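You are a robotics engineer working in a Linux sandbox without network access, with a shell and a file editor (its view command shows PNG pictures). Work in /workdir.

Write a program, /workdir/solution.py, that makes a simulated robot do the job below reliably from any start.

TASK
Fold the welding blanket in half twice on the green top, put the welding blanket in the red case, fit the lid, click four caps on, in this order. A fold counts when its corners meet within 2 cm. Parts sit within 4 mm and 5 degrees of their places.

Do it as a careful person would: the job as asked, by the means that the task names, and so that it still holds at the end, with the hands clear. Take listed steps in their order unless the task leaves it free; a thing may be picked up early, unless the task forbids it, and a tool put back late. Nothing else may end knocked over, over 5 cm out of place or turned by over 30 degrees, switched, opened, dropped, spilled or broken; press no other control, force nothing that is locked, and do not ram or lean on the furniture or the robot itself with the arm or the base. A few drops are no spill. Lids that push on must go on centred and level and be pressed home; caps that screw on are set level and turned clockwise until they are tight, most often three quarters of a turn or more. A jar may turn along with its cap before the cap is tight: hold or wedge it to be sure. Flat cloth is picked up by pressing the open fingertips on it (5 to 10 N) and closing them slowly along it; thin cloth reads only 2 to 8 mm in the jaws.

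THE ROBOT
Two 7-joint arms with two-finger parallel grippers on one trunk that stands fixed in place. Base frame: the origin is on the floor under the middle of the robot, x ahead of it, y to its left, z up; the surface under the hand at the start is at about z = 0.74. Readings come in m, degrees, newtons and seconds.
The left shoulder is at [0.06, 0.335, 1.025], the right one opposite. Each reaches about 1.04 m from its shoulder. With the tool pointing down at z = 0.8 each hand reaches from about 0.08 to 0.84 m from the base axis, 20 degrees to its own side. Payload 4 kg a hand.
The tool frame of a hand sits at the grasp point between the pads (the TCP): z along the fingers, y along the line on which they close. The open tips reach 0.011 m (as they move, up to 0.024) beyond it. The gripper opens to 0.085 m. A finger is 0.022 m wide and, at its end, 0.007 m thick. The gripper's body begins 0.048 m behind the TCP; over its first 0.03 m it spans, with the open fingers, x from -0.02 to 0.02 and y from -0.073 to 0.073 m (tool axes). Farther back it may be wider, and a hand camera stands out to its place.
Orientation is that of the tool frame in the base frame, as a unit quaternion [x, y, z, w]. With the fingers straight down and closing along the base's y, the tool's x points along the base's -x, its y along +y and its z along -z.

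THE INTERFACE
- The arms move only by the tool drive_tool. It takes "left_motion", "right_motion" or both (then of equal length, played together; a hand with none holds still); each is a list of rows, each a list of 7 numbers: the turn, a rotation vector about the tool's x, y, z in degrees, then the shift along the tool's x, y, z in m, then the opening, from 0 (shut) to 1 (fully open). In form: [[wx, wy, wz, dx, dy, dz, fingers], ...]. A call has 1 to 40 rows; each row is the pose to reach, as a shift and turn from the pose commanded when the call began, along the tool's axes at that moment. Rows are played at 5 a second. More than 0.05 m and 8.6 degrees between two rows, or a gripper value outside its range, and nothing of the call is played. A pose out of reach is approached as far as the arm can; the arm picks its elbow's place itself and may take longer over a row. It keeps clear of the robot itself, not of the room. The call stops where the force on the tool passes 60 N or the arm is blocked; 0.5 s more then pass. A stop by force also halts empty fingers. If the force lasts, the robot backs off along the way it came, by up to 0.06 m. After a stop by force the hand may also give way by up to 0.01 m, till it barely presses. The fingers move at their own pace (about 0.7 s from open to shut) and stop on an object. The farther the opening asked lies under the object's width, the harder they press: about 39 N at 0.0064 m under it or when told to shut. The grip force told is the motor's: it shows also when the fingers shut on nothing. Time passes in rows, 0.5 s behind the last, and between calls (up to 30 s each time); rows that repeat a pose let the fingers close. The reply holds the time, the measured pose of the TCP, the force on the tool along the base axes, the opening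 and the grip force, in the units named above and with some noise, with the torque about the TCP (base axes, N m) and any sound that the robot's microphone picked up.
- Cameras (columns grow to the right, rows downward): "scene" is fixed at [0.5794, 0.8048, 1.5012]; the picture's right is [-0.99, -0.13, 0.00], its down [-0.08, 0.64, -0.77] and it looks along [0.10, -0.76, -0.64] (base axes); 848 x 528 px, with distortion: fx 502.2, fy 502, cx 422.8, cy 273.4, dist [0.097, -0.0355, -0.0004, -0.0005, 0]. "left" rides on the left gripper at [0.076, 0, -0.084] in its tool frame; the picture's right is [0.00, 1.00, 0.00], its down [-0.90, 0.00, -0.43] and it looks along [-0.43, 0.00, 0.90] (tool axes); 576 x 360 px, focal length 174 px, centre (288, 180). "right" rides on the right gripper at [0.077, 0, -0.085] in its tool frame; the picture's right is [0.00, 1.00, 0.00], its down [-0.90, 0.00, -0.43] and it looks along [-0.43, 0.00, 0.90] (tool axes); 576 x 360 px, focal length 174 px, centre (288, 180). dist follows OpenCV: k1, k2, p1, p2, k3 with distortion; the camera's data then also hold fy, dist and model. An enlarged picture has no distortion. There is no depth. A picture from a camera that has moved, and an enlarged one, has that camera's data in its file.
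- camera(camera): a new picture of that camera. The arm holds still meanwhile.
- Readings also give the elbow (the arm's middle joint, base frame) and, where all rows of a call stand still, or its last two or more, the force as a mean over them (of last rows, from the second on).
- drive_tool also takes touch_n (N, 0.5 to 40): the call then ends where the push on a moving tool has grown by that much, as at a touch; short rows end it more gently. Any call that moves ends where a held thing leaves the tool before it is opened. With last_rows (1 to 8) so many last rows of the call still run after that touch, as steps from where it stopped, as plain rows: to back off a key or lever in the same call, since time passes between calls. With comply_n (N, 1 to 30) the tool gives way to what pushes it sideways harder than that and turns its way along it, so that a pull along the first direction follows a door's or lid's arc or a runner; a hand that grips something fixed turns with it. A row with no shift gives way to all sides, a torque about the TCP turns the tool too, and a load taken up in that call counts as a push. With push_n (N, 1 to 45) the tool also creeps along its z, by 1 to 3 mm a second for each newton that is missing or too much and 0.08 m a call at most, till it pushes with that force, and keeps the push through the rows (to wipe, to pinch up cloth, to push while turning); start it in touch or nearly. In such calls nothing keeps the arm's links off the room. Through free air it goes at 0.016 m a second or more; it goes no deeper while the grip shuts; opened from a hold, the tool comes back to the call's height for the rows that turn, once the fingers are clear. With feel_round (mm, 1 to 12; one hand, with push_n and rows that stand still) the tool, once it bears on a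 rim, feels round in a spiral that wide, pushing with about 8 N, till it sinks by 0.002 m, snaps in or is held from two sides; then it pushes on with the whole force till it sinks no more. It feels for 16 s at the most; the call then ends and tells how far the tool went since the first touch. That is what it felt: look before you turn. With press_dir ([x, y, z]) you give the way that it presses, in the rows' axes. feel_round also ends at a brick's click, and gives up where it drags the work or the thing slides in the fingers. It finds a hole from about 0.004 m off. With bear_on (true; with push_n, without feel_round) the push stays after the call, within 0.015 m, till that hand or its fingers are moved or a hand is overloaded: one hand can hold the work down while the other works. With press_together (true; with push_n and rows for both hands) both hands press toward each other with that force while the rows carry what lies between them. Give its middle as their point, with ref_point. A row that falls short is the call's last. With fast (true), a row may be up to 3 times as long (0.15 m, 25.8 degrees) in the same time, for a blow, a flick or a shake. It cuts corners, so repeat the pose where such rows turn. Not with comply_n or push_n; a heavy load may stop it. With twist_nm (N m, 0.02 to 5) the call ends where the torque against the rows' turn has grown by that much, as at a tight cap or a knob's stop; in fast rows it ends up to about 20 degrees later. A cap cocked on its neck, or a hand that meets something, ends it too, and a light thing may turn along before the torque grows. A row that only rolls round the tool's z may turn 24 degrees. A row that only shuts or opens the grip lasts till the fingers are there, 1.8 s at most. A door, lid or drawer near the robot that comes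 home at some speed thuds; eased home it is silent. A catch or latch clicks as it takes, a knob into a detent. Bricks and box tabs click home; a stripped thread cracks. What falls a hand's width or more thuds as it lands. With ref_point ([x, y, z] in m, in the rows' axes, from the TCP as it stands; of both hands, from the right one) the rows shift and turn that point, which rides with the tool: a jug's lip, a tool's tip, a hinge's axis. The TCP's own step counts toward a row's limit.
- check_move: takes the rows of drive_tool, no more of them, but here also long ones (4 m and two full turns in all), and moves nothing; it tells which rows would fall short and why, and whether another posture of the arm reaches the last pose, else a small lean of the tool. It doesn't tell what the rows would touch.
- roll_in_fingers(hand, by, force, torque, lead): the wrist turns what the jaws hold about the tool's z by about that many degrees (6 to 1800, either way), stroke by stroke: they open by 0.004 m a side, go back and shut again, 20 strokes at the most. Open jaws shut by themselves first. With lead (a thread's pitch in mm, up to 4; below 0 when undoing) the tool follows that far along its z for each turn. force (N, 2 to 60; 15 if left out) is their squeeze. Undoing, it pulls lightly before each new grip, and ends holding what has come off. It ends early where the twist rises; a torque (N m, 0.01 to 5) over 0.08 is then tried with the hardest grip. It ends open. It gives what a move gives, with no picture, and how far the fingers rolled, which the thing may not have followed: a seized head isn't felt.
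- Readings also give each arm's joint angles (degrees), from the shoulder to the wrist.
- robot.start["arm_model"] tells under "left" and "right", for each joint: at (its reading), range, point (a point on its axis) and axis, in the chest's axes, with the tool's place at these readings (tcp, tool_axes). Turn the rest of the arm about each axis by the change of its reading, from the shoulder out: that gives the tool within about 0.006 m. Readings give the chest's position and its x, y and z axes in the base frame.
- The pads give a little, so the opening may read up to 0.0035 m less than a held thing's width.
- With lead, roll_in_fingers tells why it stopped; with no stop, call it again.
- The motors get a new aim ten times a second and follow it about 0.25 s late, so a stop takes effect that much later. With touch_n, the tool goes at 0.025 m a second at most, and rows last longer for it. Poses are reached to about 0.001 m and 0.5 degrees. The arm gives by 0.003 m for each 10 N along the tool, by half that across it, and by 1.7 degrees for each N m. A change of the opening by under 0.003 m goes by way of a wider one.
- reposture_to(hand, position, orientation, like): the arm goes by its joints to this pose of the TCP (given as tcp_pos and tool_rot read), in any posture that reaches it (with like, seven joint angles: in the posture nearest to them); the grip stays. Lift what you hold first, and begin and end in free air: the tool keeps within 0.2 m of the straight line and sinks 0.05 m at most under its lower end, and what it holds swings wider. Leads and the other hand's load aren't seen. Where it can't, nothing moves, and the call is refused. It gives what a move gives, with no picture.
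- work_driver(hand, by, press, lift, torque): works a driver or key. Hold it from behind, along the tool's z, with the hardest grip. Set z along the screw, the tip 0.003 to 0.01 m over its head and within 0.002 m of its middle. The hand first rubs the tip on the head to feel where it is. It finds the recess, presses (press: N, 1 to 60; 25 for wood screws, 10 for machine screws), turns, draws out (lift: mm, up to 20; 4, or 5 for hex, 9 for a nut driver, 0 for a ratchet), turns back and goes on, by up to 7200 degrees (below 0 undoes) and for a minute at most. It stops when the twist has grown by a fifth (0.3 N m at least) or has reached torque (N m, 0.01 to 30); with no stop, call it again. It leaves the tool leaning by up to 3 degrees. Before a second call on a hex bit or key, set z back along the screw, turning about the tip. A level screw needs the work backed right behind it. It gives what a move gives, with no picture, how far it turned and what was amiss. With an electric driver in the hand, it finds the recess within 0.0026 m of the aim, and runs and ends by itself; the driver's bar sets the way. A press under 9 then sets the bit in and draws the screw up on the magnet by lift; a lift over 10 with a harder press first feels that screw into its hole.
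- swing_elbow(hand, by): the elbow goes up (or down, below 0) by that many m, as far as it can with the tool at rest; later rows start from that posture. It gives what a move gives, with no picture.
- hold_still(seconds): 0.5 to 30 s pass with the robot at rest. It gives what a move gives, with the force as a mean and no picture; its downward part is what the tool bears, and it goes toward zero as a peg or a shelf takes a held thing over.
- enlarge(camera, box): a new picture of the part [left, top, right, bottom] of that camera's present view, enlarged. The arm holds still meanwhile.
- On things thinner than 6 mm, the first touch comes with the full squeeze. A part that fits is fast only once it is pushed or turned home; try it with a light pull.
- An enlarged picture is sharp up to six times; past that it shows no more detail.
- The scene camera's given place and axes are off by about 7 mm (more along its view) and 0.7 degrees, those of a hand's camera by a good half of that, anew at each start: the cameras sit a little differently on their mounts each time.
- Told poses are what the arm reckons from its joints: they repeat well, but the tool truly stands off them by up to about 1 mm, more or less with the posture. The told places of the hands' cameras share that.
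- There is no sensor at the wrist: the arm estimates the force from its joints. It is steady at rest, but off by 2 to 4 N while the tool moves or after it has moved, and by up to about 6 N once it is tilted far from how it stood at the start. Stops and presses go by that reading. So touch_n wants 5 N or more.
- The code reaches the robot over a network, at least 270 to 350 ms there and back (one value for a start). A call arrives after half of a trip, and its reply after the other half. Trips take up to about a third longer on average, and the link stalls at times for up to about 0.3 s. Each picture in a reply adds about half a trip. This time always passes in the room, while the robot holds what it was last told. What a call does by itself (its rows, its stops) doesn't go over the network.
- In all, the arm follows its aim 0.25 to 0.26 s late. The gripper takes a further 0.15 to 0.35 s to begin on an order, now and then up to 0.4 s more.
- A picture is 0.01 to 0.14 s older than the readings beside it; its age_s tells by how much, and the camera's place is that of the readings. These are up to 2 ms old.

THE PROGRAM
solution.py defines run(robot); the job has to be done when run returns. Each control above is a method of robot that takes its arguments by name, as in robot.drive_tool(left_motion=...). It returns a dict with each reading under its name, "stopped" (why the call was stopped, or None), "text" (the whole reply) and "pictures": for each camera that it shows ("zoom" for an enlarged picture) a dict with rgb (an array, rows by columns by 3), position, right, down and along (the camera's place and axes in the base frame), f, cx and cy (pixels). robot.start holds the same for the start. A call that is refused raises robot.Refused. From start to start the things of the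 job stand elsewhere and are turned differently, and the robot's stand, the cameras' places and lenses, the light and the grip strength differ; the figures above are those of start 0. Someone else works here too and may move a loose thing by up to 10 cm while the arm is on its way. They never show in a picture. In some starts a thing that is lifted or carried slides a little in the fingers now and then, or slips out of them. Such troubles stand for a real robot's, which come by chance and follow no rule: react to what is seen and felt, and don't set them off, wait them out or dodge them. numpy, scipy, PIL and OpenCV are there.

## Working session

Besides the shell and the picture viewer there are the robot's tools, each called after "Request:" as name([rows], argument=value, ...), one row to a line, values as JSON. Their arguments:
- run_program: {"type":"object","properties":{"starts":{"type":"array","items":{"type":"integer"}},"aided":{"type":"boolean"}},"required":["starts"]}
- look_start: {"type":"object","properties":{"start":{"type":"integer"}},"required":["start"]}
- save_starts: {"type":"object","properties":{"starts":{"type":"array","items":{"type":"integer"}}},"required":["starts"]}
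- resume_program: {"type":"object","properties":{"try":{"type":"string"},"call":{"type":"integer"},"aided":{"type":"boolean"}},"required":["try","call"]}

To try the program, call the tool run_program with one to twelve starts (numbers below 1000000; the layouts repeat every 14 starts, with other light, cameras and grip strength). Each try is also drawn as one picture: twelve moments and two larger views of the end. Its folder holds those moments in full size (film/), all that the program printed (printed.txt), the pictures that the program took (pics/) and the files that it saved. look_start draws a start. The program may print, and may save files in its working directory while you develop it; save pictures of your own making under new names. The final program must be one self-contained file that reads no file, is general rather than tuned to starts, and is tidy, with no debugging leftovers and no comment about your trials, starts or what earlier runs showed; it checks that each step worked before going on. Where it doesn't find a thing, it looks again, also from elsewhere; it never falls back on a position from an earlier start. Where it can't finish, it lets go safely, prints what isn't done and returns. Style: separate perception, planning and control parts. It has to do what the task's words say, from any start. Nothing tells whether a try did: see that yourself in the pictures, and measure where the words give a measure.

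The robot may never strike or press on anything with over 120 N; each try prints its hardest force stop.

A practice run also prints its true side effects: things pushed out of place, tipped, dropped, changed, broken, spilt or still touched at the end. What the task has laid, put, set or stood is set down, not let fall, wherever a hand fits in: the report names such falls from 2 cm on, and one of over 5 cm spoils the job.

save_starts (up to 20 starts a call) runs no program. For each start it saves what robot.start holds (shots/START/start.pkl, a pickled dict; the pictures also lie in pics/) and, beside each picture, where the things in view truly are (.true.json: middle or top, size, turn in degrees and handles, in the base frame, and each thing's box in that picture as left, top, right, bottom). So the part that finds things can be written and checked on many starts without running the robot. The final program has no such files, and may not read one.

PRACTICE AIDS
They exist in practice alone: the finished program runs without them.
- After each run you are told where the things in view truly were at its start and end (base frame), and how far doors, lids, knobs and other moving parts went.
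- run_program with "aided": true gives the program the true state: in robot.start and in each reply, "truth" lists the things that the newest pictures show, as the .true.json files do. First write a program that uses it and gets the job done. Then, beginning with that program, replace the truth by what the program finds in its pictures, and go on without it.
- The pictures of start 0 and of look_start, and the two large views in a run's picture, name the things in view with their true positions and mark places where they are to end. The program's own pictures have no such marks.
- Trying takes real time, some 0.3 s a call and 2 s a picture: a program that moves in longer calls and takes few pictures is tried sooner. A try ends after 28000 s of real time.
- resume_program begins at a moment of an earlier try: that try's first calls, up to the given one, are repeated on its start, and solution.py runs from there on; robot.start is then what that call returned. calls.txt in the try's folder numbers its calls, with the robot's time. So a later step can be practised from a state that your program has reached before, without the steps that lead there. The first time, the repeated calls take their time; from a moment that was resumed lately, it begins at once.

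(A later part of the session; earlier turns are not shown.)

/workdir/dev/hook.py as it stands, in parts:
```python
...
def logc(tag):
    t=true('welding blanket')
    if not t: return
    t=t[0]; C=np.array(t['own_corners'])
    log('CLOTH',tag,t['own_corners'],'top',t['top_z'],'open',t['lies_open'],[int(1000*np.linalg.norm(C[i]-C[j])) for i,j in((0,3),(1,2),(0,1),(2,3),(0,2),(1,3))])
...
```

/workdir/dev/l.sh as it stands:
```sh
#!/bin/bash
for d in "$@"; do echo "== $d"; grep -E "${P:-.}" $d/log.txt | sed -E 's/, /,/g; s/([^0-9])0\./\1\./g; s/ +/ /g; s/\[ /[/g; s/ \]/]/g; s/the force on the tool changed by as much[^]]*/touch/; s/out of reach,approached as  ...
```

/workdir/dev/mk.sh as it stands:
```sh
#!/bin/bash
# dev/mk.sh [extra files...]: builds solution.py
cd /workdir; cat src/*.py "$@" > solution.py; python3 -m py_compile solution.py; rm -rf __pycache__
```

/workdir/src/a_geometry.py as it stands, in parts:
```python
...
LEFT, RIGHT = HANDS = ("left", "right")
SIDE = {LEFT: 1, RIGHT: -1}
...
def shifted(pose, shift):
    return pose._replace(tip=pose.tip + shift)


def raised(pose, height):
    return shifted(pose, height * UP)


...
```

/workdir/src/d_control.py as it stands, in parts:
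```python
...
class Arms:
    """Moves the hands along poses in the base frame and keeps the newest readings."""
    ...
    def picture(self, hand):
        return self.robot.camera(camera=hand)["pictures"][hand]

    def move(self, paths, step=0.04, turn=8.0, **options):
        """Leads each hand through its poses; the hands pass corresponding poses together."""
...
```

```bash
cd /workdir && cat src/a_geometry.py src/b_perception.py
```

```text
"""Fold the welding blanket twice, lay it in the red case, fit the lid and click four caps on.

The file has five parts: geometry, perception, planning, control, and the job that joins them.
Lengths are in metres, angles in degrees, places in the robot's base frame.
"""
from collections import namedtuple

import cv2
import numpy as np
from scipy import ndimage
from scipy.optimize import least_squares
from scipy.spatial import cKDTree
from scipy.spatial.transform import Rotation

# ======================================================================================
# Geometry
# ======================================================================================

LEFT, RIGHT = HANDS = ("left", "right")
SIDE = {LEFT: 1, RIGHT: -1}
UP = np.array([0.0, 0.0, 1.0])
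SHOULDER = {hand: np.array([0.06, 0.335 * SIDE[hand], 1.025]) for hand in HANDS}
UPPER_ARM, FOREARM, WRIST_TO_TIP = 0.4208, 0.3143, 0.3325
LEAST_SPAN = 0.26
TCP_TO_TIP = 0.023
FULL_OPENING = 0.085
TABLE_Z = 0.74

# A hand's pose: where its shut fingertips are, its orientation and its opening (None keeps it).
Pose = namedtuple("Pose", "tip rot opening", defaults=[None])


def vec(*numbers):
    return np.array(numbers, float)


def at_height(point, z):
    return vec(point[0], point[1], z)


def length(vector):
    return np.linalg.norm(vector, axis=-1)


def wrap(angle, period=360):
    return (angle + period / 2) % period - period / 2


def bearing(vector):
    return np.degrees(np.arctan2(vector[1], vector[0]))


def spin(points, angle):
    """Plane points turned anticlockwise about the origin."""
    cos, sin = np.cos(np.radians(angle)), np.sin(np.radians(angle))
    return np.asarray(points, float) @ np.array([[cos, sin], [-sin, cos]])


def about(axis, angle):
    return Rotation.from_euler(axis, angle, degrees=True)


def tilt(heading, lean):
    """The turn that leans downward fingers toward a heading."""
    return about("z", heading) * about("y", -lean) * about("z", -heading)


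def aim(heading, lean=0.0, roll=0.0):
    """Fingers down and the camera toward the heading; then leaned that way, then rolled."""
    return about("z", heading) * about("y", -lean) * about("x", 180) * about("z", roll)


def shifted(pose, shift):
    return pose._replace(tip=pose.tip + shift)


def raised(pose, height):
    return shifted(pose, height * UP)


def azimuth(hand, point):
    return bearing(point[:2] - SHOULDER[hand][:2])


def arm_span(hand, pose):
    """The distance from the shoulder to the wrist."""
    return length(pose.tip - pose.rot.apply([0, 0, WRIST_TO_TIP]) - SHOULDER[hand])


def reaches(hand, pose, spare=0.01):
    return arm_span(hand, pose) < UPPER_ARM + FOREARM - spare


def within_reach(hand, pose):
    """The pose, leaned away from the shoulder no more than reaching it needs."""
    for lean in range(60):
        leaned = pose._replace(rot=tilt(azimuth(hand, pose.tip), lean) * pose.rot)
        if reaches(hand, leaned):
            break
    return leaned


def joint_angles(hand, pose, wrist_bend):
    """An elbow-up posture for the pose, with the wrist bent down (1) or up (-1)."""
    mirror = np.diag([1.0, SIDE[hand], 1.0])
    axes = mirror @ pose.rot.as_matrix() @ mirror
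    span = mirror @ pose.tip - WRIST_TO_TIP * axes[:, 2] - SHOULDER[LEFT]
    reach = min(length(span), UPPER_ARM + FOREARM - 0.001)
    ahead = span / length(span)
    above = (UP - ahead * ahead[2]) / length(UP - ahead * ahead[2])
    aside = Rotation.from_rotvec(-15 * ahead, degrees=True).apply(above)
    cos = (UPPER_ARM ** 2 + reach ** 2 - FOREARM ** 2) / (2 * UPPER_ARM * reach)
    upper = cos * ahead + np.sqrt(1 - cos ** 2) * aside
    fore = (reach * ahead - UPPER_ARM * upper) / FOREARM
    hinge = np.cross(upper, fore) / length(np.cross(upper, fore))
    upper_axes, fore_axes = (np.stack([np.cross(hinge, z), hinge, z], 1) for z in (upper, fore))
    j1, j2, j3 = Rotation.from_matrix(upper_axes).as_euler("ZYZ", degrees=True)
    j5, j6, j7 = Rotation.from_matrix(fore_axes.T @ axes).as_euler("ZYZ", degrees=True)
    wrist = (j5, j6, j7 + 180) if wrist_bend > 0 else (j5 + 180, -j6, j7)
    return [float(wrap(angle)) for angle in (-j1, j2, j3, np.degrees(np.arccos(upper @ fore)), *wrist)]


def lean_and_heading(hand, pose):
    """An orientation as a lean (rotation vector) and a heading that the last joint can roll to."""
    fingers = pose.rot.apply([0, 0, 1])
    axis = np.cross(-UP, fingers)
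    lean = axis * np.arctan2(length(axis), -fingers[2]) / max(length(axis), 1e-9)
    heading = bearing((Rotation.from_rotvec(-lean) * pose.rot).apply([1, 0, 0]))
    neutral = azimuth(hand, pose.tip) - 10 * SIDE[hand]
    return lean, neutral + wrap(heading - neutral)


def wrist_roll(hand, point, heading):
    """How far the last joint is from the middle of its range, the fingers pointing down."""
    return abs(wrap(heading - azimuth(hand, point) + 10 * SIDE[hand]))


# ======================================================================================
# Perception
# ======================================================================================

BLANKET_SIDE = 0.397
CLOTH_Z = TABLE_Z + 0.001
RIM_Z = TABLE_Z + 0.0495
STUD_TOP_Z = TABLE_Z + 0.067
PLATE_HALF, PLATE_THICKNESS, HANDLE_HEIGHT = 0.128, 0.0035, 0.033
EAR_REACH, EAR_HALF = 0.153, 0.017
STUDS = np.array([[0.06, 0.14], [-0.06, 0.14], [0.06, -0.14], [-0.06, -0.14]])
CAP_RADIUS, CAP_HEIGHT = 0.011, 0.016

# The top face of the lid or of the case's rim. Its yaw is that of the sides that bear the ears.
Plate = namedtuple("Plate", "centre yaw z tilt", defaults=[Rotation.identity()])
# The blanket as it lies: its depth and width, and the near and the far corner on each hand's side.
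Sheet = namedtuple("Sheet", "centre yaw size near far")


class View:
    """A hand camera's picture, sorted by colour, with the camera's place corrected for its mount."""

    def __init__(self, picture, hand_pose, finger_gap, mount=np.zeros(6)):
        self.rgb = np.asarray(picture["rgb"], np.float32)
        self.focal, self.middle = picture["f"], vec(picture["cx"], picture["cy"]) - 0.5
        self.told_origin = vec(*picture["position"])
        self.told_axes = np.array([picture[axis] for axis in ("right", "down", "along")], float).T
        self.correct(mount)
        self.clear = self._beside_fingers(hand_pose, finger_gap)
        smooth = cv2.GaussianBlur(self.rgb, (0, 0), 0.8) + 4
        self.light = smooth.max(2)
        self.redness = np.log(smooth[..., 0] / smooth[..., 1])
        self.yellowness = np.log(smooth[..., 1] / smooth[..., 2])
        self.green = self.clear & (self.redness < 0.02) & (self.yellowness > 0.1) & (self.light > 40)
        self.red = self.clear & (self.redness > 0.42) & (self.yellowness < 0.5 * self.redness)
        self.orange = self.clear & (self.redness > 0.3) & ~self.red & (self.light > 60)

    def correct(self, mount):
        """Takes the mount's error: a turn and a shift, both in the camera's axes."""
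        self.axes = self.told_axes @ Rotation.from_rotvec(mount[:3]).as_matrix()
        self.origin = self.told_origin + self.told_axes @ mount[3:]

    def _beside_fingers(self, pose, gap):
        half = gap / 2
        flank = np.array([[0.011, half + 0.008, 0.001], [0.013, half + 0.011, -0.03],
                          [0.019, 0.9 * half + 0.034, -0.05], [0.02, 0.4 * half + 0.058, -0.078], [0.02, 0.08, -0.12]])
        outline = self.pixels(pose.tip + pose.rot.apply(np.vstack([flank, flank[::-1] * [1, -1, 1]])))
        hand = cv2.fillPoly(np.zeros(self.rgb.shape[:2], np.uint8), [np.round(outline).astype(np.int32)], 1)
        return cv2.dilate(hand, np.ones((9, 9), np.uint8)) == 0

    def pixels(self, points):
        local = (np.asarray(points) - self.origin) @ self.axes
        return local[..., :2] / np.maximum(local[..., 2:], 1e-3) * self.focal + self.middle

    def rays(self, pixels):
        return (np.asarray(pixels, float) - self.middle) / self.focal @ self.axes[:, :2].T + self.axes[:, 2]

    def on_plane(self, pixels, z):
        return ray_hits(self.origin, self.rays(pixels), z)

    def plane_map(self, z):
        rows, columns = np.indices(self.rgb.shape[:2])
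        return self.on_plane(np.stack([columns, rows], -1), z)

    def at(self, image, places, z):
        """The image's values at places (x, y) of the height z; zero outside the picture."""
        places = np.asarray(places, float)
        return sample(image, self.pixels(np.concatenate([places, np.full_like(places[..., :1], z)], -1)))

    def border(self, inside, outside):
        """Pixels, to a fraction, where one region borders on another, and the way out at each."""
        contours, _ = cv2.findContours(inside.astype(np.uint8), cv2.RETR_LIST, cv2.CHAIN_APPROX_NONE)
        pixels = np.vstack([np.zeros((0, 2)), *[contour[:, 0] for contour in contours]])
        soft = cv2.GaussianBlur(inside.astype(np.float32), (0, 0), 1.5)
        out = -np.stack([sample(slope, pixels) for slope in np.gradient(soft)[::-1]], -1)
        out /= length(out)[:, None] + 1e-9
        real = (sample(outside, pixels + 4 * out) > 0.5) & (sample(inside, pixels - 2 * out) > 0.5)
        pixels, out = pixels[real], out[real]
        steps = np.arange(-2.25, 3.5, 0.5)
        line = pixels[:, None] + steps[:, None] * out[:, None]
        colours = np.stack([sample(self.rgb[..., channel], line) for channel in range(3)], -1)
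        colours -= colours[:, -1:].copy()
        share = (colours * colours[:, :1]).sum(2) / ((colours[:, :1] ** 2).sum(2) + 1e-6)
        return pixels + (0.5 * share.clip(0, 1).sum(1, keepdims=True) - 2.5) * out, out

    def outline(self, inside, outside, z):
        """The border of a flat region at the height z, as places and outward directions."""
        pixels, out = self.border(inside, outside)
        places = self.on_plane(pixels, z)
        normals = spin(self.on_plane(pixels + spin(out, 90), z) - places, 90)
        return places, normals / (length(normals)[:, None] + 1e-12)


def ray_hits(origin, rays, z):
    """The x and y at which downward rays pass the height z."""
    return origin[:2] + rays[..., :2] * (z - origin[2]) / np.minimum(rays[..., 2:], -1e-3)


def sample(image, pixels):
    return ndimage.map_coordinates(np.asarray(image, np.float32), [pixels[..., 1], pixels[..., 0]], order=1)


def largest_part(mask):
    labels, count = ndimage.label(ndimage.binary_opening(mask))
    return labels == 1 + np.argmax(np.bincount(labels.ravel())[1:]) if count else np.zeros_like(mask)


def hull_of(mask):
    hull = np.zeros(mask.shape, np.uint8)
    if mask.any():
        cv2.fillConvexPoly(hull, cv2.convexHull(cv2.findNonZero(mask.astype(np.uint8))), 1)
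    return hull > 0


def filled(view, mask):
    """The region with what it encloses, alone or together with the fingers."""
    return ndimage.binary_fill_holes(mask | (hull_of(mask) & ~view.clear)) & view.clear & ~view.green


def on_table(view):
    """The part of the picture that the green top spans."""
    labels, _ = ndimage.label(ndimage.binary_opening(view.green, iterations=2))
    return hull_of((labels > 0) & (np.bincount(labels.ravel())[labels] > 300))


def calibrate(views):
    """The mount error of each hand's camera: the one that makes all its views of the flat
    blanket agree on the outline. Also gives the disagreement that is left."""
    shots = [(hand, view, *view.border(largest_part(view.orange & on_table(view)), view.green))
             for hand in HANDS for view in views[hand]]
    shots = [(HANDS.index(hand), view, pixels[::2], out[::2]) for hand, view, pixels, out in shots if len(pixels) > 50]

    def outlines(mounts):
        for index, view, _, _ in shots:
            view.correct(mounts[6 * index:6 * index + 6])
        return [view.on_plane(pixels, CLOTH_Z) for _, view, pixels, _ in shots]

    def gaps(mounts, first, second, normals):
        places = np.vstack(outlines(mounts))
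        return np.concatenate([((places[first] - places[second]) * normals[second]).sum(1), 0.3 * mounts])

    mounts = np.zeros(12)
    for radius in (0.025, 0.008, 0.004):
        places = outlines(mounts)
        offsets = np.cumsum([0] + [len(part) for part in places])
        normals = np.vstack([spin(view.on_plane(pixels + spin(out, 90), CLOTH_Z) - part, 90)
                             for (_, view, pixels, out), part in zip(shots, places)])
        normals /= length(normals)[:, None]
        pairs = []
        for j in range(1, len(shots)):
            distance, nearest = cKDTree(places[j]).query(np.vstack(places[:j]))
            alike = (distance < radius) & ((normals[:offsets[j]] * normals[offsets[j] + nearest]).sum(1) > 0.9)
            pairs.append([np.flatnonzero(alike), offsets[j] + nearest[alike]])
        fit = least_squares(gaps, mounts, loss="soft_l1", f_scale=radius / 8, x_scale=0.004,
                            args=(*np.hstack(pairs), normals))
        mounts = fit.x
    places = outlines(mounts)
    misfit = max(np.percentile(cKDTree(np.vstack(places[:i] + places[i + 1:])).query(part)[0], 80)
                 for i, part in enumerate(places))
    return dict(zip(HANDS, mounts.reshape(2, 6))), misfit


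def find_table_edge(views):
    """The x of the top's near edge."""
    places = []
    for view in views:
        beyond = view.clear & ~ndimage.binary_dilation(on_table(view))
        points, normals = view.outline(view.green, beyond, TABLE_Z)
        places.extend(points[(normals[:, 0] < -0.95) & (length(points - view.origin[:2]) < 0.25), 0])
    return np.median(places) if len(places) > 50 else None


def cloth_outline(view, edge):
    """Places on the blanket's outline, also where it stands out over the floor."""
    ahead = view.plane_map(CLOTH_Z)[..., 0] - edge
    floor = view.clear & (ahead < 0.002)
    cloth = view.orange & ~floor
    lying = largest_part(cloth & on_table(view) & (ahead < 0.5))
    if lying.any() and floor.any():
        cloth |= floor & (view.redness > 0.35 * np.median(view.redness[lying]) + 0.65 * np.percentile(view.redness[floor], 75))
    region = ndimage.binary_propagation(lying, mask=ndimage.binary_opening(cloth, np.ones((4, 4))))
    region = ndimage.binary_fill_holes(region)
    return view.outline(region, view.green | (floor & ~region), CLOTH_Z)[0]


def corner_of(outline, heading):
    """The square corner of the outline that points toward the heading."""
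    local = spin(outline, 45 - heading)
    close = local[length(local - local[np.argmax(local.sum(1))]) < 0.018]
    return spin(np.percentile(close, 80, axis=0), heading - 45)


def near_corner(view, hand, edge):
    """The blanket's corner nearest to the robot on the hand's side, or None."""
    outline = cloth_outline(view, edge)
    return corner_of(outline, 135 * SIDE[hand]) if len(outline) > 50 else None


def find_sheet(views, edge):
    """The blanket, each half of it taken from the view of the hand above; None if it is not seen."""
    middle = np.mean([view.origin[1] for view in views.values()])
    halves = {hand: cloth_outline(view, edge) for hand, view in views.items()}
    outline = np.vstack([half[SIDE[hand] * (half[:, 1] - middle) > -0.03] for hand, half in halves.items()])
    if len(outline) < 150:
        return None
    yaw = wrap(cv2.minAreaRect(outline.astype(np.float32))[2], 90)
    near, far = ({hand: corner_of(outline, yaw + angle * SIDE[hand]) for hand in HANDS} for angle in (135, 45))
    ahead = (far[LEFT] + far[RIGHT] - near[LEFT] - near[RIGHT]) / 2
    across = (near[LEFT] + far[LEFT] - near[RIGHT] - far[RIGHT]) / 2
    return Sheet(np.mean([*near.values(), *far.values()], 0), yaw, vec(length(ahead), length(across)), near, far)


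def unrolled(sheet, sides, edge):
    """The sheet with corners that droop over the edge put where its sides' lengths would lay them."""
    near = dict(sheet.near)
    for hand in HANDS:
        side = near[hand] - sheet.far[hand]
        if near[hand][0] < edge:
            near[hand] = sheet.far[hand] + side * max(1.0, sides[hand] / length(side))
    return sheet._replace(near=near, size=vec(np.mean([length(near[h] - sheet.far[h]) for h in HANDS]), sheet.size[1]))


def box_distance(points, half_sizes):
    beyond = np.abs(points) - half_sizes
    return length(np.maximum(beyond, 0)) + np.minimum(beyond.max(-1), 0)


def plate_distance(plate, points):
    """How far points lie outside (above 0) or inside the outline that lid and case share."""
    local = np.abs(spin(np.asarray(points) - plate.centre, -plate.yaw))
    return np.minimum(box_distance(local, PLATE_HALF), box_distance(local - [STUDS[0, 0], 0], [EAR_HALF, EAR_REACH]))


def studs_of(plate):
    return plate.centre + spin(STUDS, plate.yaw)


def red_things(view):
    """The red regions that stand on the top, the largest first."""
    labels, _ = ndimage.label(ndimage.binary_opening(view.red))
    table = on_table(view)
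    regions = [filled(view, labels == label) for label in 1 + np.flatnonzero(np.bincount(labels.ravel())[1:] > 2000)]
    return sorted((region for region in regions if table[region].mean() > 0.4), key=np.sum, reverse=True)


def find_handle(view, region):
    """The pixel in the middle of the black handle on a red region and the handle's yaw, or None."""
    black = region & ~view.red & ~view.orange & (view.light < 0.75 * np.median(view.light[region]))
    labels, count = ndimage.label(ndimage.binary_opening(black))
    for label in range(1, count + 1):
        pixels = np.argwhere(labels == label)[:, ::-1]
        spread, axes = np.linalg.eigh(np.cov(view.on_plane(pixels, TABLE_Z + HANDLE_HEIGHT).T))
        short, long = np.sqrt(12 * np.abs(spread))
        if 0.06 < long < 0.17 and 0.01 < short < 0.55 * long:
            return pixels.mean(0), bearing(axes[:, 1])
    return None


def region_of(view, plate):
    """The red part of the picture about where the plate is thought to be."""
    near = plate_distance(plate, view.plane_map(plate.z)) < 0.04
    return filled(view, ndimage.binary_opening(view.red & near))


def outline_gaps(view, plate, pixels):
    """How far the pixels lie off the plate's outline, measured in the plate's plane."""
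    middle, level = at_height(plate.centre, plate.z), plate.tilt.inv()
    return plate_distance(plate, ray_hits(middle + level.apply(view.origin - middle), level.apply(view.rays(pixels)), plate.z))


def fit_plate(view, region, guesses, may_tilt=True, beside=None):
    """The plate whose outline is the region's, or None. A known plate beside or under it may
    account for a part of that outline."""
    pixels, _ = view.border(region, view.clear & ~view.red & ~region)
    if len(pixels) < 100:
        return None

    def plate_of(state):
        return Plate(state[:2], 400 * state[2], state[3], Rotation.from_rotvec([*(8 * may_tilt * state[4:]), 0]))

    def gaps(state, z):
        return np.concatenate([outline_gaps(view, plate_of(state), pixels), 0.1 * (state[3:] - [z, 0, 0])])

    def settled(guess):
        state = vec(*guess.centre, guess.yaw / 400, guess.z, *guess.tilt.as_rotvec()[:2] / 8)
        for scale in (0.005, 0.0007):
            fit = least_squares(gaps, state, loss="cauchy", f_scale=scale, args=(guess.z,), max_nfev=40)
            state = fit.x
        return fit

    plate = plate_of(max(map(settled, guesses), key=lambda fit: np.sum(np.abs(fit.fun) < 0.0015)).x)
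    own = np.abs(outline_gaps(view, plate, pixels)) < 0.003
    other = beside is not None and np.abs(outline_gaps(view, beside, pixels)) < 0.02
    return plate if own.mean() > 0.35 and (own | other).mean() > 0.8 else None


def refit_lid(view, lid, case):
    """The lid measured anew near where it is thought to be, or None."""
    return fit_plate(view, region_of(view, lid), [lid], beside=case)


def find_lid(view, case):
    """The lid where it lies: on the top, on the case or leaning on it. None if the view does not show it well."""
    for region in red_things(view):
        handle = find_handle(view, region)
        if handle:
            heights = np.linspace(TABLE_Z, STUD_TOP_Z, 5) + PLATE_THICKNESS
            guesses = [Plate(view.on_plane(handle[0], z + 0.7 * HANDLE_HEIGHT), handle[1], z) for z in heights]
            lid = fit_plate(view, region, guesses, beside=case)
            return lid and lettering_side(view, lid)
    return None


def case_region(view):
    return next((region for region in red_things(view) if not find_handle(view, region)), None)


def fit_case(view, region):
    """The open case in a view from above its inside, or None."""
    centre, _, yaw = cv2.minAreaRect(view.plane_map(RIM_Z)[region].astype(np.float32))
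    case = fit_plate(view, region, [Plate(vec(*centre), yaw + extra, RIM_Z) for extra in (0, 45, 90, 135)], False)
    if not case or plate_distance(case, view.origin[:2]) > 0 or abs(case.z - RIM_Z) > 0.008:
        return None
    return fit_to_height(view, case, RIM_Z)._replace(yaw=wrap(case.yaw + 90, 180) - 90)


def fit_to_height(view, plate, z):
    """The plate moved along the line of sight to a height that is known."""
    return Plate(view.on_plane(view.pixels(at_height(plate.centre, plate.z)), z), plate.yaw, z)


def rough_place(view, region, z):
    return view.plane_map(z)[region].mean(0)


def lettering_side(view, lid):
    """The lid with its yaw such that the lettering lies on its -y side."""
    band = np.stack(np.meshgrid(np.linspace(-0.08, 0.08, 60), np.linspace(0.058, 0.076, 8)), -1)
    contrast = [np.std(view.at(view.rgb[..., 1] * view.clear, lid.centre + spin(side * band, lid.yaw), lid.z))
                for side in (-1, 1)]
    return lid if contrast[0] > contrast[1] else lid._replace(yaw=lid.yaw + 180)


def nearby_mean(image, mask):
    weights, total = (cv2.blur(layer.astype(np.float32), (91, 91)) for layer in (mask, image * mask))
    return (total + 1e-4) / (weights + 1e-4)


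def find_caps(view, z=TABLE_Z):
    """The middles of the caps that stand on the surface at height z."""
    shade = view.light / nearby_mean(view.light, view.green)
    plain = view.redness > nearby_mean(view.redness, view.green) + 0.08
    table = on_table(view)
    black = view.clear & ~view.red & ~view.orange & (plain | (shade < 0.45)) & (table | (shade < 0.8))
    labels, _ = ndimage.label(ndimage.binary_opening(ndimage.binary_fill_holes(black), iterations=2))
    heights = np.append(np.linspace(0, CAP_HEIGHT - 0.0025, 8), CAP_HEIGHT)
    radii = np.append(np.full(8, CAP_RADIUS), CAP_RADIUS - 0.002)[:, None]
    caps = []
    for label in 1 + np.flatnonzero(np.bincount(labels.ravel())[1:] < 4000):
        blob = labels == label
        if np.percentile(shade[blob], 10) > 0.8 or table[blob].mean() < 0.6:
            continue
        pixels, _ = view.border(blob, view.clear & ~black)
        if len(pixels) < 2 * np.sqrt(blob.sum()):
            continue
        levels = np.stack([view.on_plane(pixels, z + height) for height in heights])
        fit = least_squares(lambda centre: (length(levels - centre) - radii).min(0), levels.mean((0, 1)),
                            loss="soft_l1", f_scale=0.001)
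        around = levels[4] - fit.x
        all_round = length(np.mean(around / length(around)[:, None], 0)) < 0.5
        if all_round and np.percentile(np.abs(fit.fun), 80) < 0.002 + 0.002 * (view.origin[2] - z):
            caps.append(fit.x)
    return caps


def merged(places):
    """The places, each once."""
    kept = []
    for place in places:
        if all(length(place - other) > 1.5 * CAP_RADIUS for other in kept):
            kept.append(place)
    return kept
```

Request:
resume_program(try="032_start12", call=63, aided=true)

```text
start 12: the program ran to its end; ended at 135 s after 11 calls; force stops 0; side effects: none; picture: runs/033_start12/film.png
truly, at the start (base frame, m): welding blanket middle [0.767, -0.128, 0.741], its own corners [[0.558, 0.073, 0.741], [0.571, -0.329, 0.741], [0.969, -0.322, 0.741], [0.956, 0.079, 0.741]], 100% lying open; green top top [0.87, -0.1, 0.74], turned -90.0 degrees; blanket case top [0.715, -0.485, 0.744], turned -90.0 degrees; case lid middle [0.774, 0.3, 0.758], turned -90.0 degrees; black cap middle [0.547, 0.131, 0.748], turned -64.0 degrees; black cap middle [0.671, 0.117, 0.748], turned 170.0 degrees; black cap middle [0.567, 0.279, 0.748], turned -137.0 degrees; black cap middle [0.585, 0.427, 0.748], turned 105.0 degrees
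truly, at the end (base frame, m): welding blanket middle [0.63, -0.14, 0.742], its own corners [[0.527, 0.053, 0.743], [0.548, -0.341, 0.742], [0.543, -0.339, 0.741], [0.534, 0.061, 0.741]], 52% lying open; green top top [0.87, -0.1, 0.74], turned -90.0 degrees; blanket case top [0.715, -0.485, 0.744], turned -90.0 degrees; case lid middle [0.774, 0.3, 0.758], turned -90.0 degrees; black cap middle [0.751, 0.131, 0.748], turned 160.0 degrees; black cap middle [0.567, 0.279, 0.748], turned -137.0 degrees; black cap middle [0.585, 0.427, 0.748], turned 105.0 degrees; red case middle [0.715, -0.485, 0.773], turned -90.0 degrees
```

Request:
resume_program(try="032_start2", call=91, aided=true)

```text
start 2: the program ran to its end; ended at 212 s after 11 calls; force stops 0; side effects: none; picture: runs/034_start2/film.png
truly, at the start (base frame, m): welding blanket middle [0.723, -0.067, 0.741], its own corners [[0.513, 0.132, 0.741], [0.529, -0.269, 0.741], [0.926, -0.259, 0.741], [0.91, 0.141, 0.741]], 100% lying open; green top top [0.87, -0.05, 0.74], turned -90.0 degrees; blanket case top [0.715, -0.435, 0.744], turned -90.0 degrees; case lid middle [0.76, 0.354, 0.758], turned -6.0 degrees; black cap middle [0.563, 0.335, 0.748], turned 173.0 degrees; black cap middle [0.553, 0.262, 0.748], turned 1.0 degrees; black cap middle [0.534, 0.177, 0.748], turned -104.0 degrees; black cap middle [0.559, 0.464, 0.748], turned -56.0 degrees; red case middle [0.715, -0.435, 0.773], turned -90.0 degrees
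truly, at the end (base frame, m): welding blanket middle [0.628, -0.066, 0.744], its own corners [[0.536, -0.161, 0.746], [0.538, -0.161, 0.741], [0.536, -0.168, 0.742], [0.535, -0.152, 0.744]], 26% lying open; green top top [0.87, -0.05, 0.74], turned -90.0 degrees; blanket case top [0.715, -0.435, 0.744], turned -90.0 degrees; case lid middle [0.76, 0.354, 0.758], turned -6.0 degrees; black cap middle [0.563, 0.335, 0.748], turned 173.0 degrees; black cap middle [0.553, 0.262, 0.748], turned 1.0 degrees; black cap middle [0.534, 0.177, 0.748], turned -104.0 degrees; black cap middle [0.559, 0.464, 0.748], turned -56.0 degrees; red case middle [0.715, -0.435, 0.773], turned -90.0 degrees
```

```bash
cd /workdir && P="CLOTH|t=" W=260 dev/l.sh runs/033_start12 runs/034_start2; ls runs/033_start12/pics
```

```text
== runs/033_start12
CLOTH laid [[.541,.062,.768],[.554,-.336,.766],[.543,-.337,.741],[.534,.064,.741]] top .768 open .52 [27,27,398,401,399,401]
4 [] t=129.5 r=137 l [.552 .042 .7603] F[.5,-.9,-.4] w.0168 g0 J[-9,62,-28,126,28,-45,102] | r [.5607 -.3164 .7598] F[-1.5,.7,-1.1] w.0168 g0 J[-54,63,-31,115,101,-29,61]
CLOTH open [[.532,.045,.767],[.553,-.336,.762],[.543,-.338,.741],[.533,.061,.741]] top .767 open .52 [30,23,381,399,384,398]
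6 [] t=131.0 r=141 l [.5411 .0419 .7603] F[2.2,-.8,1.2] w.0168 g0 J[-9,62,-28,128,26,-47,104] | r [.5504 -.3165 .76] F[-.7,-1.2,.0] w.0168 g0 J[-55,63,-31,116,100,-29,63]
CLOTH back1 [[.533,.048,.762],[.551,-.338,.756],[.543,-.338,.741],[.534,.061,.741]] top .762 open .52 [24,17,386,399,386,399]
8 [] t=132.5 r=145 l [.5301 .0418 .7597] F[1.4,-1.1,.2] w.0168 g0 J[-8,62,-27,130,26,-49,105] | r [.5394 -.3164 .7605] F[-.4,-1.1,-1.6] w.0168 g0 J[-56,63,-32,118,99,-28,65]
CLOTH back2 [[.53,.049,.755],[.548,-.341,.742],[.543,-.339,.741],[.534,.061,.741]] top .757 open .52 [18,5,390,400,388,402]
10 [] t=134.0 r=148 l [.5189 .0426 .7604] F[2.0,-.3,.3] w.0168 g0 J[-8,62,-27,132,25,-52,106] | r [.5285 -.3163 .76] F[.4,-.1,-2.1] w.0168 g0 J[-57,63,-32,120,98,-28,68]
CLOTH back3 [[.527,.053,.743],[.548,-.341,.742],[.543,-.339,.741],[.534,.061,.741]] top .757 open .52 [10,5,394,400,392,402]
== runs/034_start2
CLOTH laid [[.553,-.166,.767],[.538,-.161,.741],[.536,-.168,.742],[.549,-.154,.765]] top .769 open .26 [12,7,30,29,30,27]
4 [] t=207.1 r=283 l [.5527 .0028 .7599] F[1.0,.1,2.6] w.0166 g0 J[-3,62,-29,124,21,-45,103] | r [.5623 -.1414 .76] F[-1.5,-.3,.6] w.0163 g0 J[-24,61,-24,125,49,-40,93]
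CLOTH open [[.543,-.157,.77],[.538,-.161,.741],[.536,-.168,.742],[.542,-.148,.766]] top .775 open .26 [9,7,29,31,30,28]
6 [] t=208.7 r=288 l [.5419 .0025 .7599] F[.6,.4,3.1] w.0163 g0 J[-2,62,-28,126,21,-47,103] | r [.5514 -.1418 .7601] F[.1,.2,1.4] w.0163 g0 J[-24,60,-24,127,48,-42,95]
CLOTH back1 [[.54,-.159,.763],[.538,-.161,.741],[.536,-.168,.742],[.539,-.149,.76]] top .77 open .26 [10,7,22,26,23,22]
8 [] t=210.2 r=292 l [.5311 .0024 .7603] F[1.7,.5,2.7] w.0163 g0 J[-2,62,-28,128,20,-50,104] | r [.54 -.1413 .7601] F[1.0,-.5,2.3] w.0163 g0 J[-23,60,-23,129,47,-44,96]
CLOTH back2 [[.539,-.16,.758],[.538,-.161,.741],[.536,-.168,.742],[.537,-.15,.755]] top .769 open .26 [10,7,17,22,18,17]
10 [] t=211.8 r=297 l [.5197 .0031 .7605] F[.0,-.4,2.7] w.0163 g0 J[-1,62,-28,130,19,-52,105] | r [.5297 -.1407 .7605] F[.3,-.6,2.1] w.0163 g0 J[-23,60,-22,131,46,-46,98]
CLOTH back3 [[.536,-.161,.746],[.538,-.161,.741],[.536,-.168,.742],[.535,-.152,.744]] top .769 open .26 [9,7,5,16,8,9]
083_right.json
083_right.png
084_left.json
084_left.png
085_zoom.json
085_zoom.png
087_right.json
087_right.png
090_right.json
090_right.png
092_right.json
092_right.png
094_right.json
094_right.png
```

```bash
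cd /workdir && cat dev/mont.py dev/o.py dev/fs.py dev/ed.py; cd runs/033_start12/pics && python3 -c "
from PIL import Image
fs=['084_left.png','083_right.png','085_zoom.png','087_right.png','092_right.png','094_right.png']
W,H=576,360
m=Image.new('RGB',(W*2,H*3))
for i,f in enumerate(fs): m.paste(Image.open(f).resize((W,H)),(W*(i%2),H*(i//2)))
m.save('/tmp/m.png')"
```

```text
import sys,cv2,numpy as np
out,cols,w=sys.argv[1],int(sys.argv[2]),int(sys.argv[3])
ims=[]
for f in sys.argv[4:]:
    im=cv2.imread(f); h=int(w*0.625); s=min(w/im.shape[1],h/im.shape[0])
    im=cv2.resize(im,None,fx=s,fy=s,interpolation=cv2.INTER_AREA if s<1 else cv2.INTER_CUBIC)[:h,:w]
    c=np.zeros((h,w,3),np.uint8); c[:im.shape[0],:im.shape[1]]=im
    cv2.putText(c,'/'.join(f.replace('/pics','').split('/')[-2:]),(4,14),0,0.45,(255,255,0),1); ims.append(c)
while len(ims)%cols: ims.append(ims[0]*0)
cv2.imwrite(out,np.vstack([np.hstack(ims[i:i+cols]) for i in range(0,len(ims),cols)]))
import glob,json,pickle,time,os
for f in sorted(glob.glob('/workdir/src/*.py')): exec(compile(open(f).read(),f,'exec'))
np.set_printoptions(precision=4, suppress=True, linewidth=200)
def loadv(f,gap=0,mount=np.zeros(6)):
    c=json.load(open(f[:-4]+'.json')); c['rgb']=cv2.imread(f)[:,:,::-1].copy()
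    A=np.array([c[a] for a in('right','down','along')]).T
    s=np.sin(np.radians(25.5)); k=np.cos(np.radians(25.5))
    R=Rotation.from_matrix(A@np.array([[0,1,0],[-k,0,-s],[-s,0,k]]))
    return View(c,Pose(np.array(c['position'])+R.apply([-.076,0,.107]),R),gap,mount)
def ortho(v,x0,x1,y0,y1,z,s=.001):
    X,Y=np.meshgrid(np.arange(x1,x0,-s),np.arange(y1,y0,-s),indexing='ij')
    u=v.pixels(np.stack([X,Y,X*0+z],-1)).astype(np.float32)
    return cv2.remap(v.rgb,u[...,0],u[...,1],cv2.INTER_CUBIC).clip(0,255).astype(np.uint8)[:,:,::-1].copy()
def mont(ims,cols,out='/tmp/m.png'):
    ims=list(ims)
    while len(ims)%cols: ims.append(ims[0]*0)
    cv2.imwrite(out,np.vstack([np.hstack(ims[i:i+cols]) for i in range(0,len(ims),cols)]))
def masks(v):
    im=v.rgb[:,:,::-1]*.6
    im[v.green]+=[0,70,0]; im[v.red]+=[90,0,90]; im[v.orange]+=[0,90,90]; im[~v.clear]+=[80,0,0]
    return im.clip(0,255).astype(np.uint8)
Plate.__repr__=lambda p:f'P({p.centre} {p.yaw:.1f} z{p.z:.4f} t{p.tilt.as_rotvec(degrees=True)[:2].round(1)})'
def state(run):
    fs=sorted(glob.glob(f'/workdir/runs/{run}/state*.pkl'),key=lambda f:int(f.split('state')[-1][:-4])); st=pickle.load(open(fs[-1],'rb'))
    return {a:(Plate(*v[1:]) if isinstance(v,tuple) and v and isinstance(v[0],str) else v) for a,v in st.items()}
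def pic(run,n,gap=0):
    f=glob.glob(f'/workdir/runs/{run}/pics/{n:03d}_*.png')[0]; h=f[:-4].split('_')[-1]
    return loadv(f,gap,state(run)['mounts'].get(h,state(run)['mounts']['right']))
import sys,re,json,numpy as np
for d in sys.argv[1:]:
    L=open(d+'/log.txt').read().splitlines(); step=-1; last={}; n={}; tails={}
    for l in L:
        if l.startswith('STEP'): step=int(l.split()[1])
        if l.startswith('CLOTH'):
            C=np.array(json.loads(l[l.index('[['):l.index(']]')+2]))
            if 'tail' in l: tails.setdefault(step,[]).append(C)
            elif 'hang' not in l: last[step]=(C,l.split('top')[1].split()[0])
        if '[_slide<' in l: n[step]=n.get(step,0)+1
    mm=lambda v:'('+','.join(f'{x*1000:+3.0f}' for x in v[:2])+')'
    o=d.split('/')[-1].ljust(13)
    if 2 in last: C=last[2][0]; o+=f'F1 L{mm(C[0]-C[3])} R{mm(C[1]-C[2])} x{C[2:,0].min():.3f} n{len(tails.get(2,[]))} '
    mx=lambda C:max(np.linalg.norm(a-b) for a in C for b in C)*1000
    if 3 in last: C=last[3][0]; o+=f'F2 {mm((C[0]+C[3]-C[1]-C[2])/2)} max{mx(C):3.0f} x{C[1:3,0].min():.3f} n{len(tails.get(3,[]))} '
    if 4 in last: C=last[4][0]; o+=f'IN {mm((C[0]+C[3]-C[1]-C[2])/2)} max{mx(C):3.0f} top{last[4][1]} '
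    print(o,'slides',*n.values())
def sub(s,a,b):
    assert s.count(a)==1,(s.count(a),a); return s.replace(a,b)
def cut(s,a,b,new):
    i=s.index(a); j=s.index(b,i); return s[:i]+new+s[j:]
```

View /tmp/m.png

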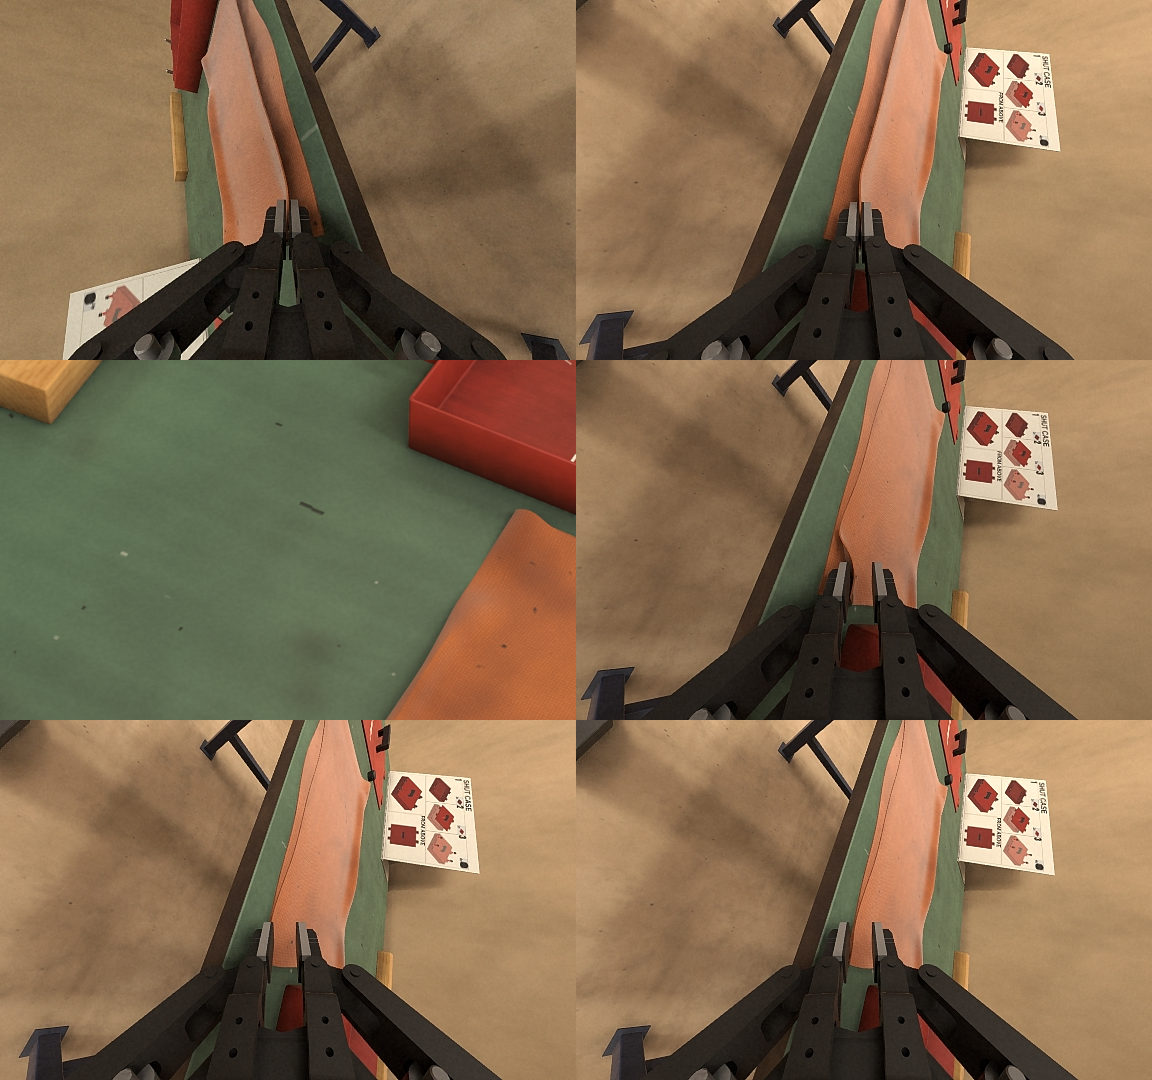

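```bash
cd /workdir && cat > dev/e20.py <<'E'
def run(robot):
    A=Arms(robot)
    for h in HANDS: A.told[h]=A.told[h]._replace(opening=0.)
    def see(t):
        A.picture(RIGHT); logc(t)
    see('laid')
    A.move({h:[shifted(A.told[h],[0,-.004*SIDE[h],-.003])] for h in HANDS},step=.002); see('slack')
    o={h:raised(A.told[h],.005)._replace(opening=.17) for h in HANDS}
    A.move({h:[o[h]]*3 for h in HANDS}); see('open')
    A.move({h:[shifted(o[h],[-.035,.01*SIDE[h],0])] for h in HANDS},step=.01); see(f'back')
E
dev/mk.sh dev/e20.py dev/hook.py; grep -n "_fold" runs/032_start*/log.txt | grep -v "_lead\|camera\|_grip" | awk '{print $1}' | sed 's/log.txt:[0-9]*://' | tr '\n' ' '; python3 dev/fs.py runs/032_*
```

```text
runs/032_start0/58 runs/032_start0/59 runs/032_start0/91 runs/032_start0/92 runs/032_start1/58 runs/032_start1/59 runs/032_start1/91 runs/032_start1/92 runs/032_start12/64 runs/032_start12/65 runs/032_start12/100 runs/032_start12/101 runs/032_start2/59 runs/032_start2/60 runs/032_start2/92 runs/032_start2/93 runs/032_start3/58 runs/032_start3/59 runs/032_start3/94 runs/032_start3/95 runs/032_start5/58 runs/032_start5/59 runs/032_start5/91 runs/032_start5/92 runs/032_start6/58 runs/032_start6/59 runs/032_start6/91 runs/032_start6/92 runs/032_start9/67 runs/032_start9/68 runs/032_start9/100 runs/032_start9/101 032_start0   F1 L( -1, +2) R( -1, +5) x0.529 n3 F2 ( -9, +6) max 14 x0.537 n2 IN ( -9, +6) max 14 top0.765  slides 1 1 1
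032_start1   F1 L( -1, +0) R( +4, +3) x0.535 n3 F2 ( -8, -1) max 12 x0.539 n2 IN ( -8, -0) max 11 top0.767  slides 1 1 1
032_start12  F1 L( -6, -7) R( +5, -4) x0.533 n3 F2 ( +1, -9) max 19 x0.525 n3 IN ( -1, -9) max 21 top0.768  slides 1 1 1
032_start2   F1 L( -4, -2) R( +4, +3) x0.534 n3 F2 ( -9,+12) max 19 x0.542 n2 IN (-10,+12) max 20 top0.777  slides 1 1 1
032_start3   F1 L( -5, -7) R( +4, -2) x0.530 n3 F2 ( -7, +5) max 19 x0.527 n3 IN ( -9, +5) max 19 top0.778  slides 1 1 1
032_start5   F1 L( -4, -7) R( +8, -3) x0.525 n3 F2 ( -2, +7) max 12 x0.526 n2 IN ( -2, +7) max 11 top0.766  slides 1 1 3
032_start6   F1 L( -3, +1) R( +2, +4) x0.532 n3 F2 ( -8, +7) max 14 x0.534 n2 IN ( -8, +7) max 14 top0.768  slides 1 1 1
032_start9   F1 L( -3, -2) R( +2, +2) x0.533 n3 F2 ( -5, -1) max 11 x0.542 n2 IN ( -6, -1) max 10 top0.768  slides 1 1 1
```

Request:
resume_program(try="032_start12", call=63, aided=true)

```text
start 12: the program ran to its end; ended at 134 s after 7 calls; force stops 0; side effects: none; picture: runs/035_start12/film.png
truly, at the start (base frame, m): welding blanket middle [0.767, -0.128, 0.741], its own corners [[0.558, 0.073, 0.741], [0.571, -0.329, 0.741], [0.969, -0.322, 0.741], [0.956, 0.079, 0.741]], 100% lying open; green top top [0.87, -0.1, 0.74], turned -90.0 degrees; blanket case top [0.715, -0.485, 0.744], turned -90.0 degrees; case lid middle [0.774, 0.3, 0.758], turned -90.0 degrees; black cap middle [0.547, 0.131, 0.748], turned -64.0 degrees; black cap middle [0.671, 0.117, 0.748], turned 170.0 degrees; black cap middle [0.567, 0.279, 0.748], turned -137.0 degrees; black cap middle [0.585, 0.427, 0.748], turned 105.0 degrees
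truly, at the end (base frame, m): welding blanket middle [0.631, -0.138, 0.742], its own corners [[0.529, 0.058, 0.742], [0.547, -0.337, 0.743], [0.543, -0.337, 0.741], [0.534, 0.064, 0.741]], 53% lying open; green top top [0.87, -0.1, 0.74], turned -90.0 degrees; blanket case top [0.715, -0.485, 0.744], turned -90.0 degrees; case lid middle [0.774, 0.3, 0.758], turned -90.0 degrees; black cap middle [0.751, 0.131, 0.748], turned 160.0 degrees; black cap middle [0.567, 0.279, 0.748], turned -137.0 degrees; black cap middle [0.585, 0.427, 0.748], turned 105.0 degrees; red case middle [0.715, -0.485, 0.773], turned -90.0 degrees
```

Request:
resume_program(try="032_start2", call=91, aided=true)

```text
start 2: the program ran to its end; ended at 211 s after 7 calls; force stops 0; side effects: weld blanket is still touched; picture: runs/036_start2/film.png
truly, at the start (base frame, m): welding blanket middle [0.723, -0.067, 0.741], its own corners [[0.513, 0.132, 0.741], [0.529, -0.269, 0.741], [0.926, -0.259, 0.741], [0.91, 0.141, 0.741]], 100% lying open; green top top [0.87, -0.05, 0.74], turned -90.0 degrees; blanket case top [0.715, -0.435, 0.744], turned -90.0 degrees; case lid middle [0.76, 0.354, 0.758], turned -6.0 degrees; black cap middle [0.563, 0.335, 0.748], turned 173.0 degrees; black cap middle [0.553, 0.262, 0.748], turned 1.0 degrees; black cap middle [0.534, 0.177, 0.748], turned -104.0 degrees; black cap middle [0.559, 0.464, 0.748], turned -56.0 degrees; red case middle [0.715, -0.435, 0.773], turned -90.0 degrees
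truly, at the end (base frame, m): welding blanket middle [0.601, -0.081, 0.744], its own corners [[0.513, -0.171, 0.766], [0.504, -0.169, 0.741], [0.501, -0.176, 0.743], [0.512, -0.162, 0.763]], 26% lying open; green top top [0.87, -0.05, 0.74], turned -90.0 degrees; blanket case top [0.715, -0.435, 0.744], turned -90.0 degrees; case lid middle [0.76, 0.354, 0.758], turned -6.0 degrees; black cap middle [0.563, 0.335, 0.748], turned 173.0 degrees; black cap middle [0.553, 0.262, 0.748], turned 1.0 degrees; black cap middle [0.534, 0.177, 0.748], turned -104.0 degrees; black cap middle [0.559, 0.464, 0.748], turned -56.0 degrees; red case middle [0.715, -0.435, 0.773], turned -90.0 degrees
```

```bash
cd /workdir && P="CLOTH|t=" W=260 dev/l.sh runs/035_start12 runs/036_start2
```

```text
== runs/035_start12
CLOTH laid [[.541,.062,.768],[.554,-.336,.766],[.543,-.337,.741],[.534,.064,.741]] top .768 open .52 [27,27,398,401,399,401]
2 [] t=128.6 r=9 l [.5514 .0379 .7509] F[.4,-1.5,-.4] w.002 g25 J[-8,63,-27,126,27,-46,103] | r [.5612 -.3128 .751] F[.1,-.1,-1.6] w.002 g25 J[-54,65,-31,115,100,-28,63]
CLOTH slack [[.541,.059,.765],[.554,-.335,.763],[.544,-.337,.741],[.534,.063,.741]] top .765 open .52 [25,24,394,400,396,399]
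4 [] t=131.0 r=14 l [.5517 .0377 .7558] F[.3,-1.1,-.2] w.0149 g0 J[-8,62,-27,126,27,-46,102] | r [.561 -.3123 .7558] F[.5,-1.6,-1.8] w.0149 g0 J[-54,64,-31,115,100,-29,62]
CLOTH open [[.535,.054,.765],[.552,-.334,.761],[.544,-.337,.741],[.534,.064,.741]] top .765 open .52 [26,21,388,401,391,398]
6 [] t=133.1 r=19 l [.5171 .0479 .7563] F[1.5,-.9,.3] w.0149 g0 J[-8,63,-27,132,25,-52,106] | r [.5263 -.3226 .7563] F[.8,-.6,-1.3] w.0149 g0 J[-58,63,-31,119,100,-29,67]
CLOTH back [[.529,.058,.742],[.547,-.337,.743],[.543,-.337,.741],[.534,.064,.741]] top .757 open .53 [7,4,395,401,395,401]
== runs/036_start2
CLOTH laid [[.553,-.166,.767],[.538,-.161,.741],[.536,-.168,.742],[.549,-.154,.765]] top .769 open .26 [12,7,30,29,30,27]
2 [] t=206.1 r=14 l [.5533 -.0011 .752] F[1.8,.2,5.2] w.0029 g44 J[-2,63,-28,123,21,-47,103] | r [.5621 -.1366 .752] F[-1.3,-.5,4.2] w.0026 g44 J[-23,62,-24,125,49,-41,94]
CLOTH slack [[.554,-.165,.765],[.539,-.16,.741],[.538,-.168,.743],[.55,-.153,.763]] top .769 open .26 [12,8,28,27,27,25]
4 [] t=208.0 r=20 l [.5528 -.0014 .7563] F[.8,-.2,3.5] w.0144 g0 J[-2,63,-29,124,21,-46,103] | r [.5622 -.1367 .7568] F[.5,-.6,3.4] w.0144 g0 J[-23,61,-24,125,49,-41,93]
CLOTH open [[.548,-.165,.767],[.537,-.161,.741],[.535,-.169,.743],[.546,-.155,.764]] top .772 open .26 [10,8,28,27,27,25]
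6 [] t=210.2 r=26 l [.5183 .0085 .7565] F[2.1,.1,3.0] w.0147 g0 J[-2,63,-27,130,20,-53,105] | r [.5274 -.1477 .7563] F[1.0,-.2,5.1] w.0144 g0 J[-24,61,-22,131,48,-46,98]
CLOTH back [[.513,-.172,.766],[.504,-.169,.741],[.502,-.176,.743],[.512,-.162,.763]] top .769 open .26 [10,7,26,26,25,24]
```

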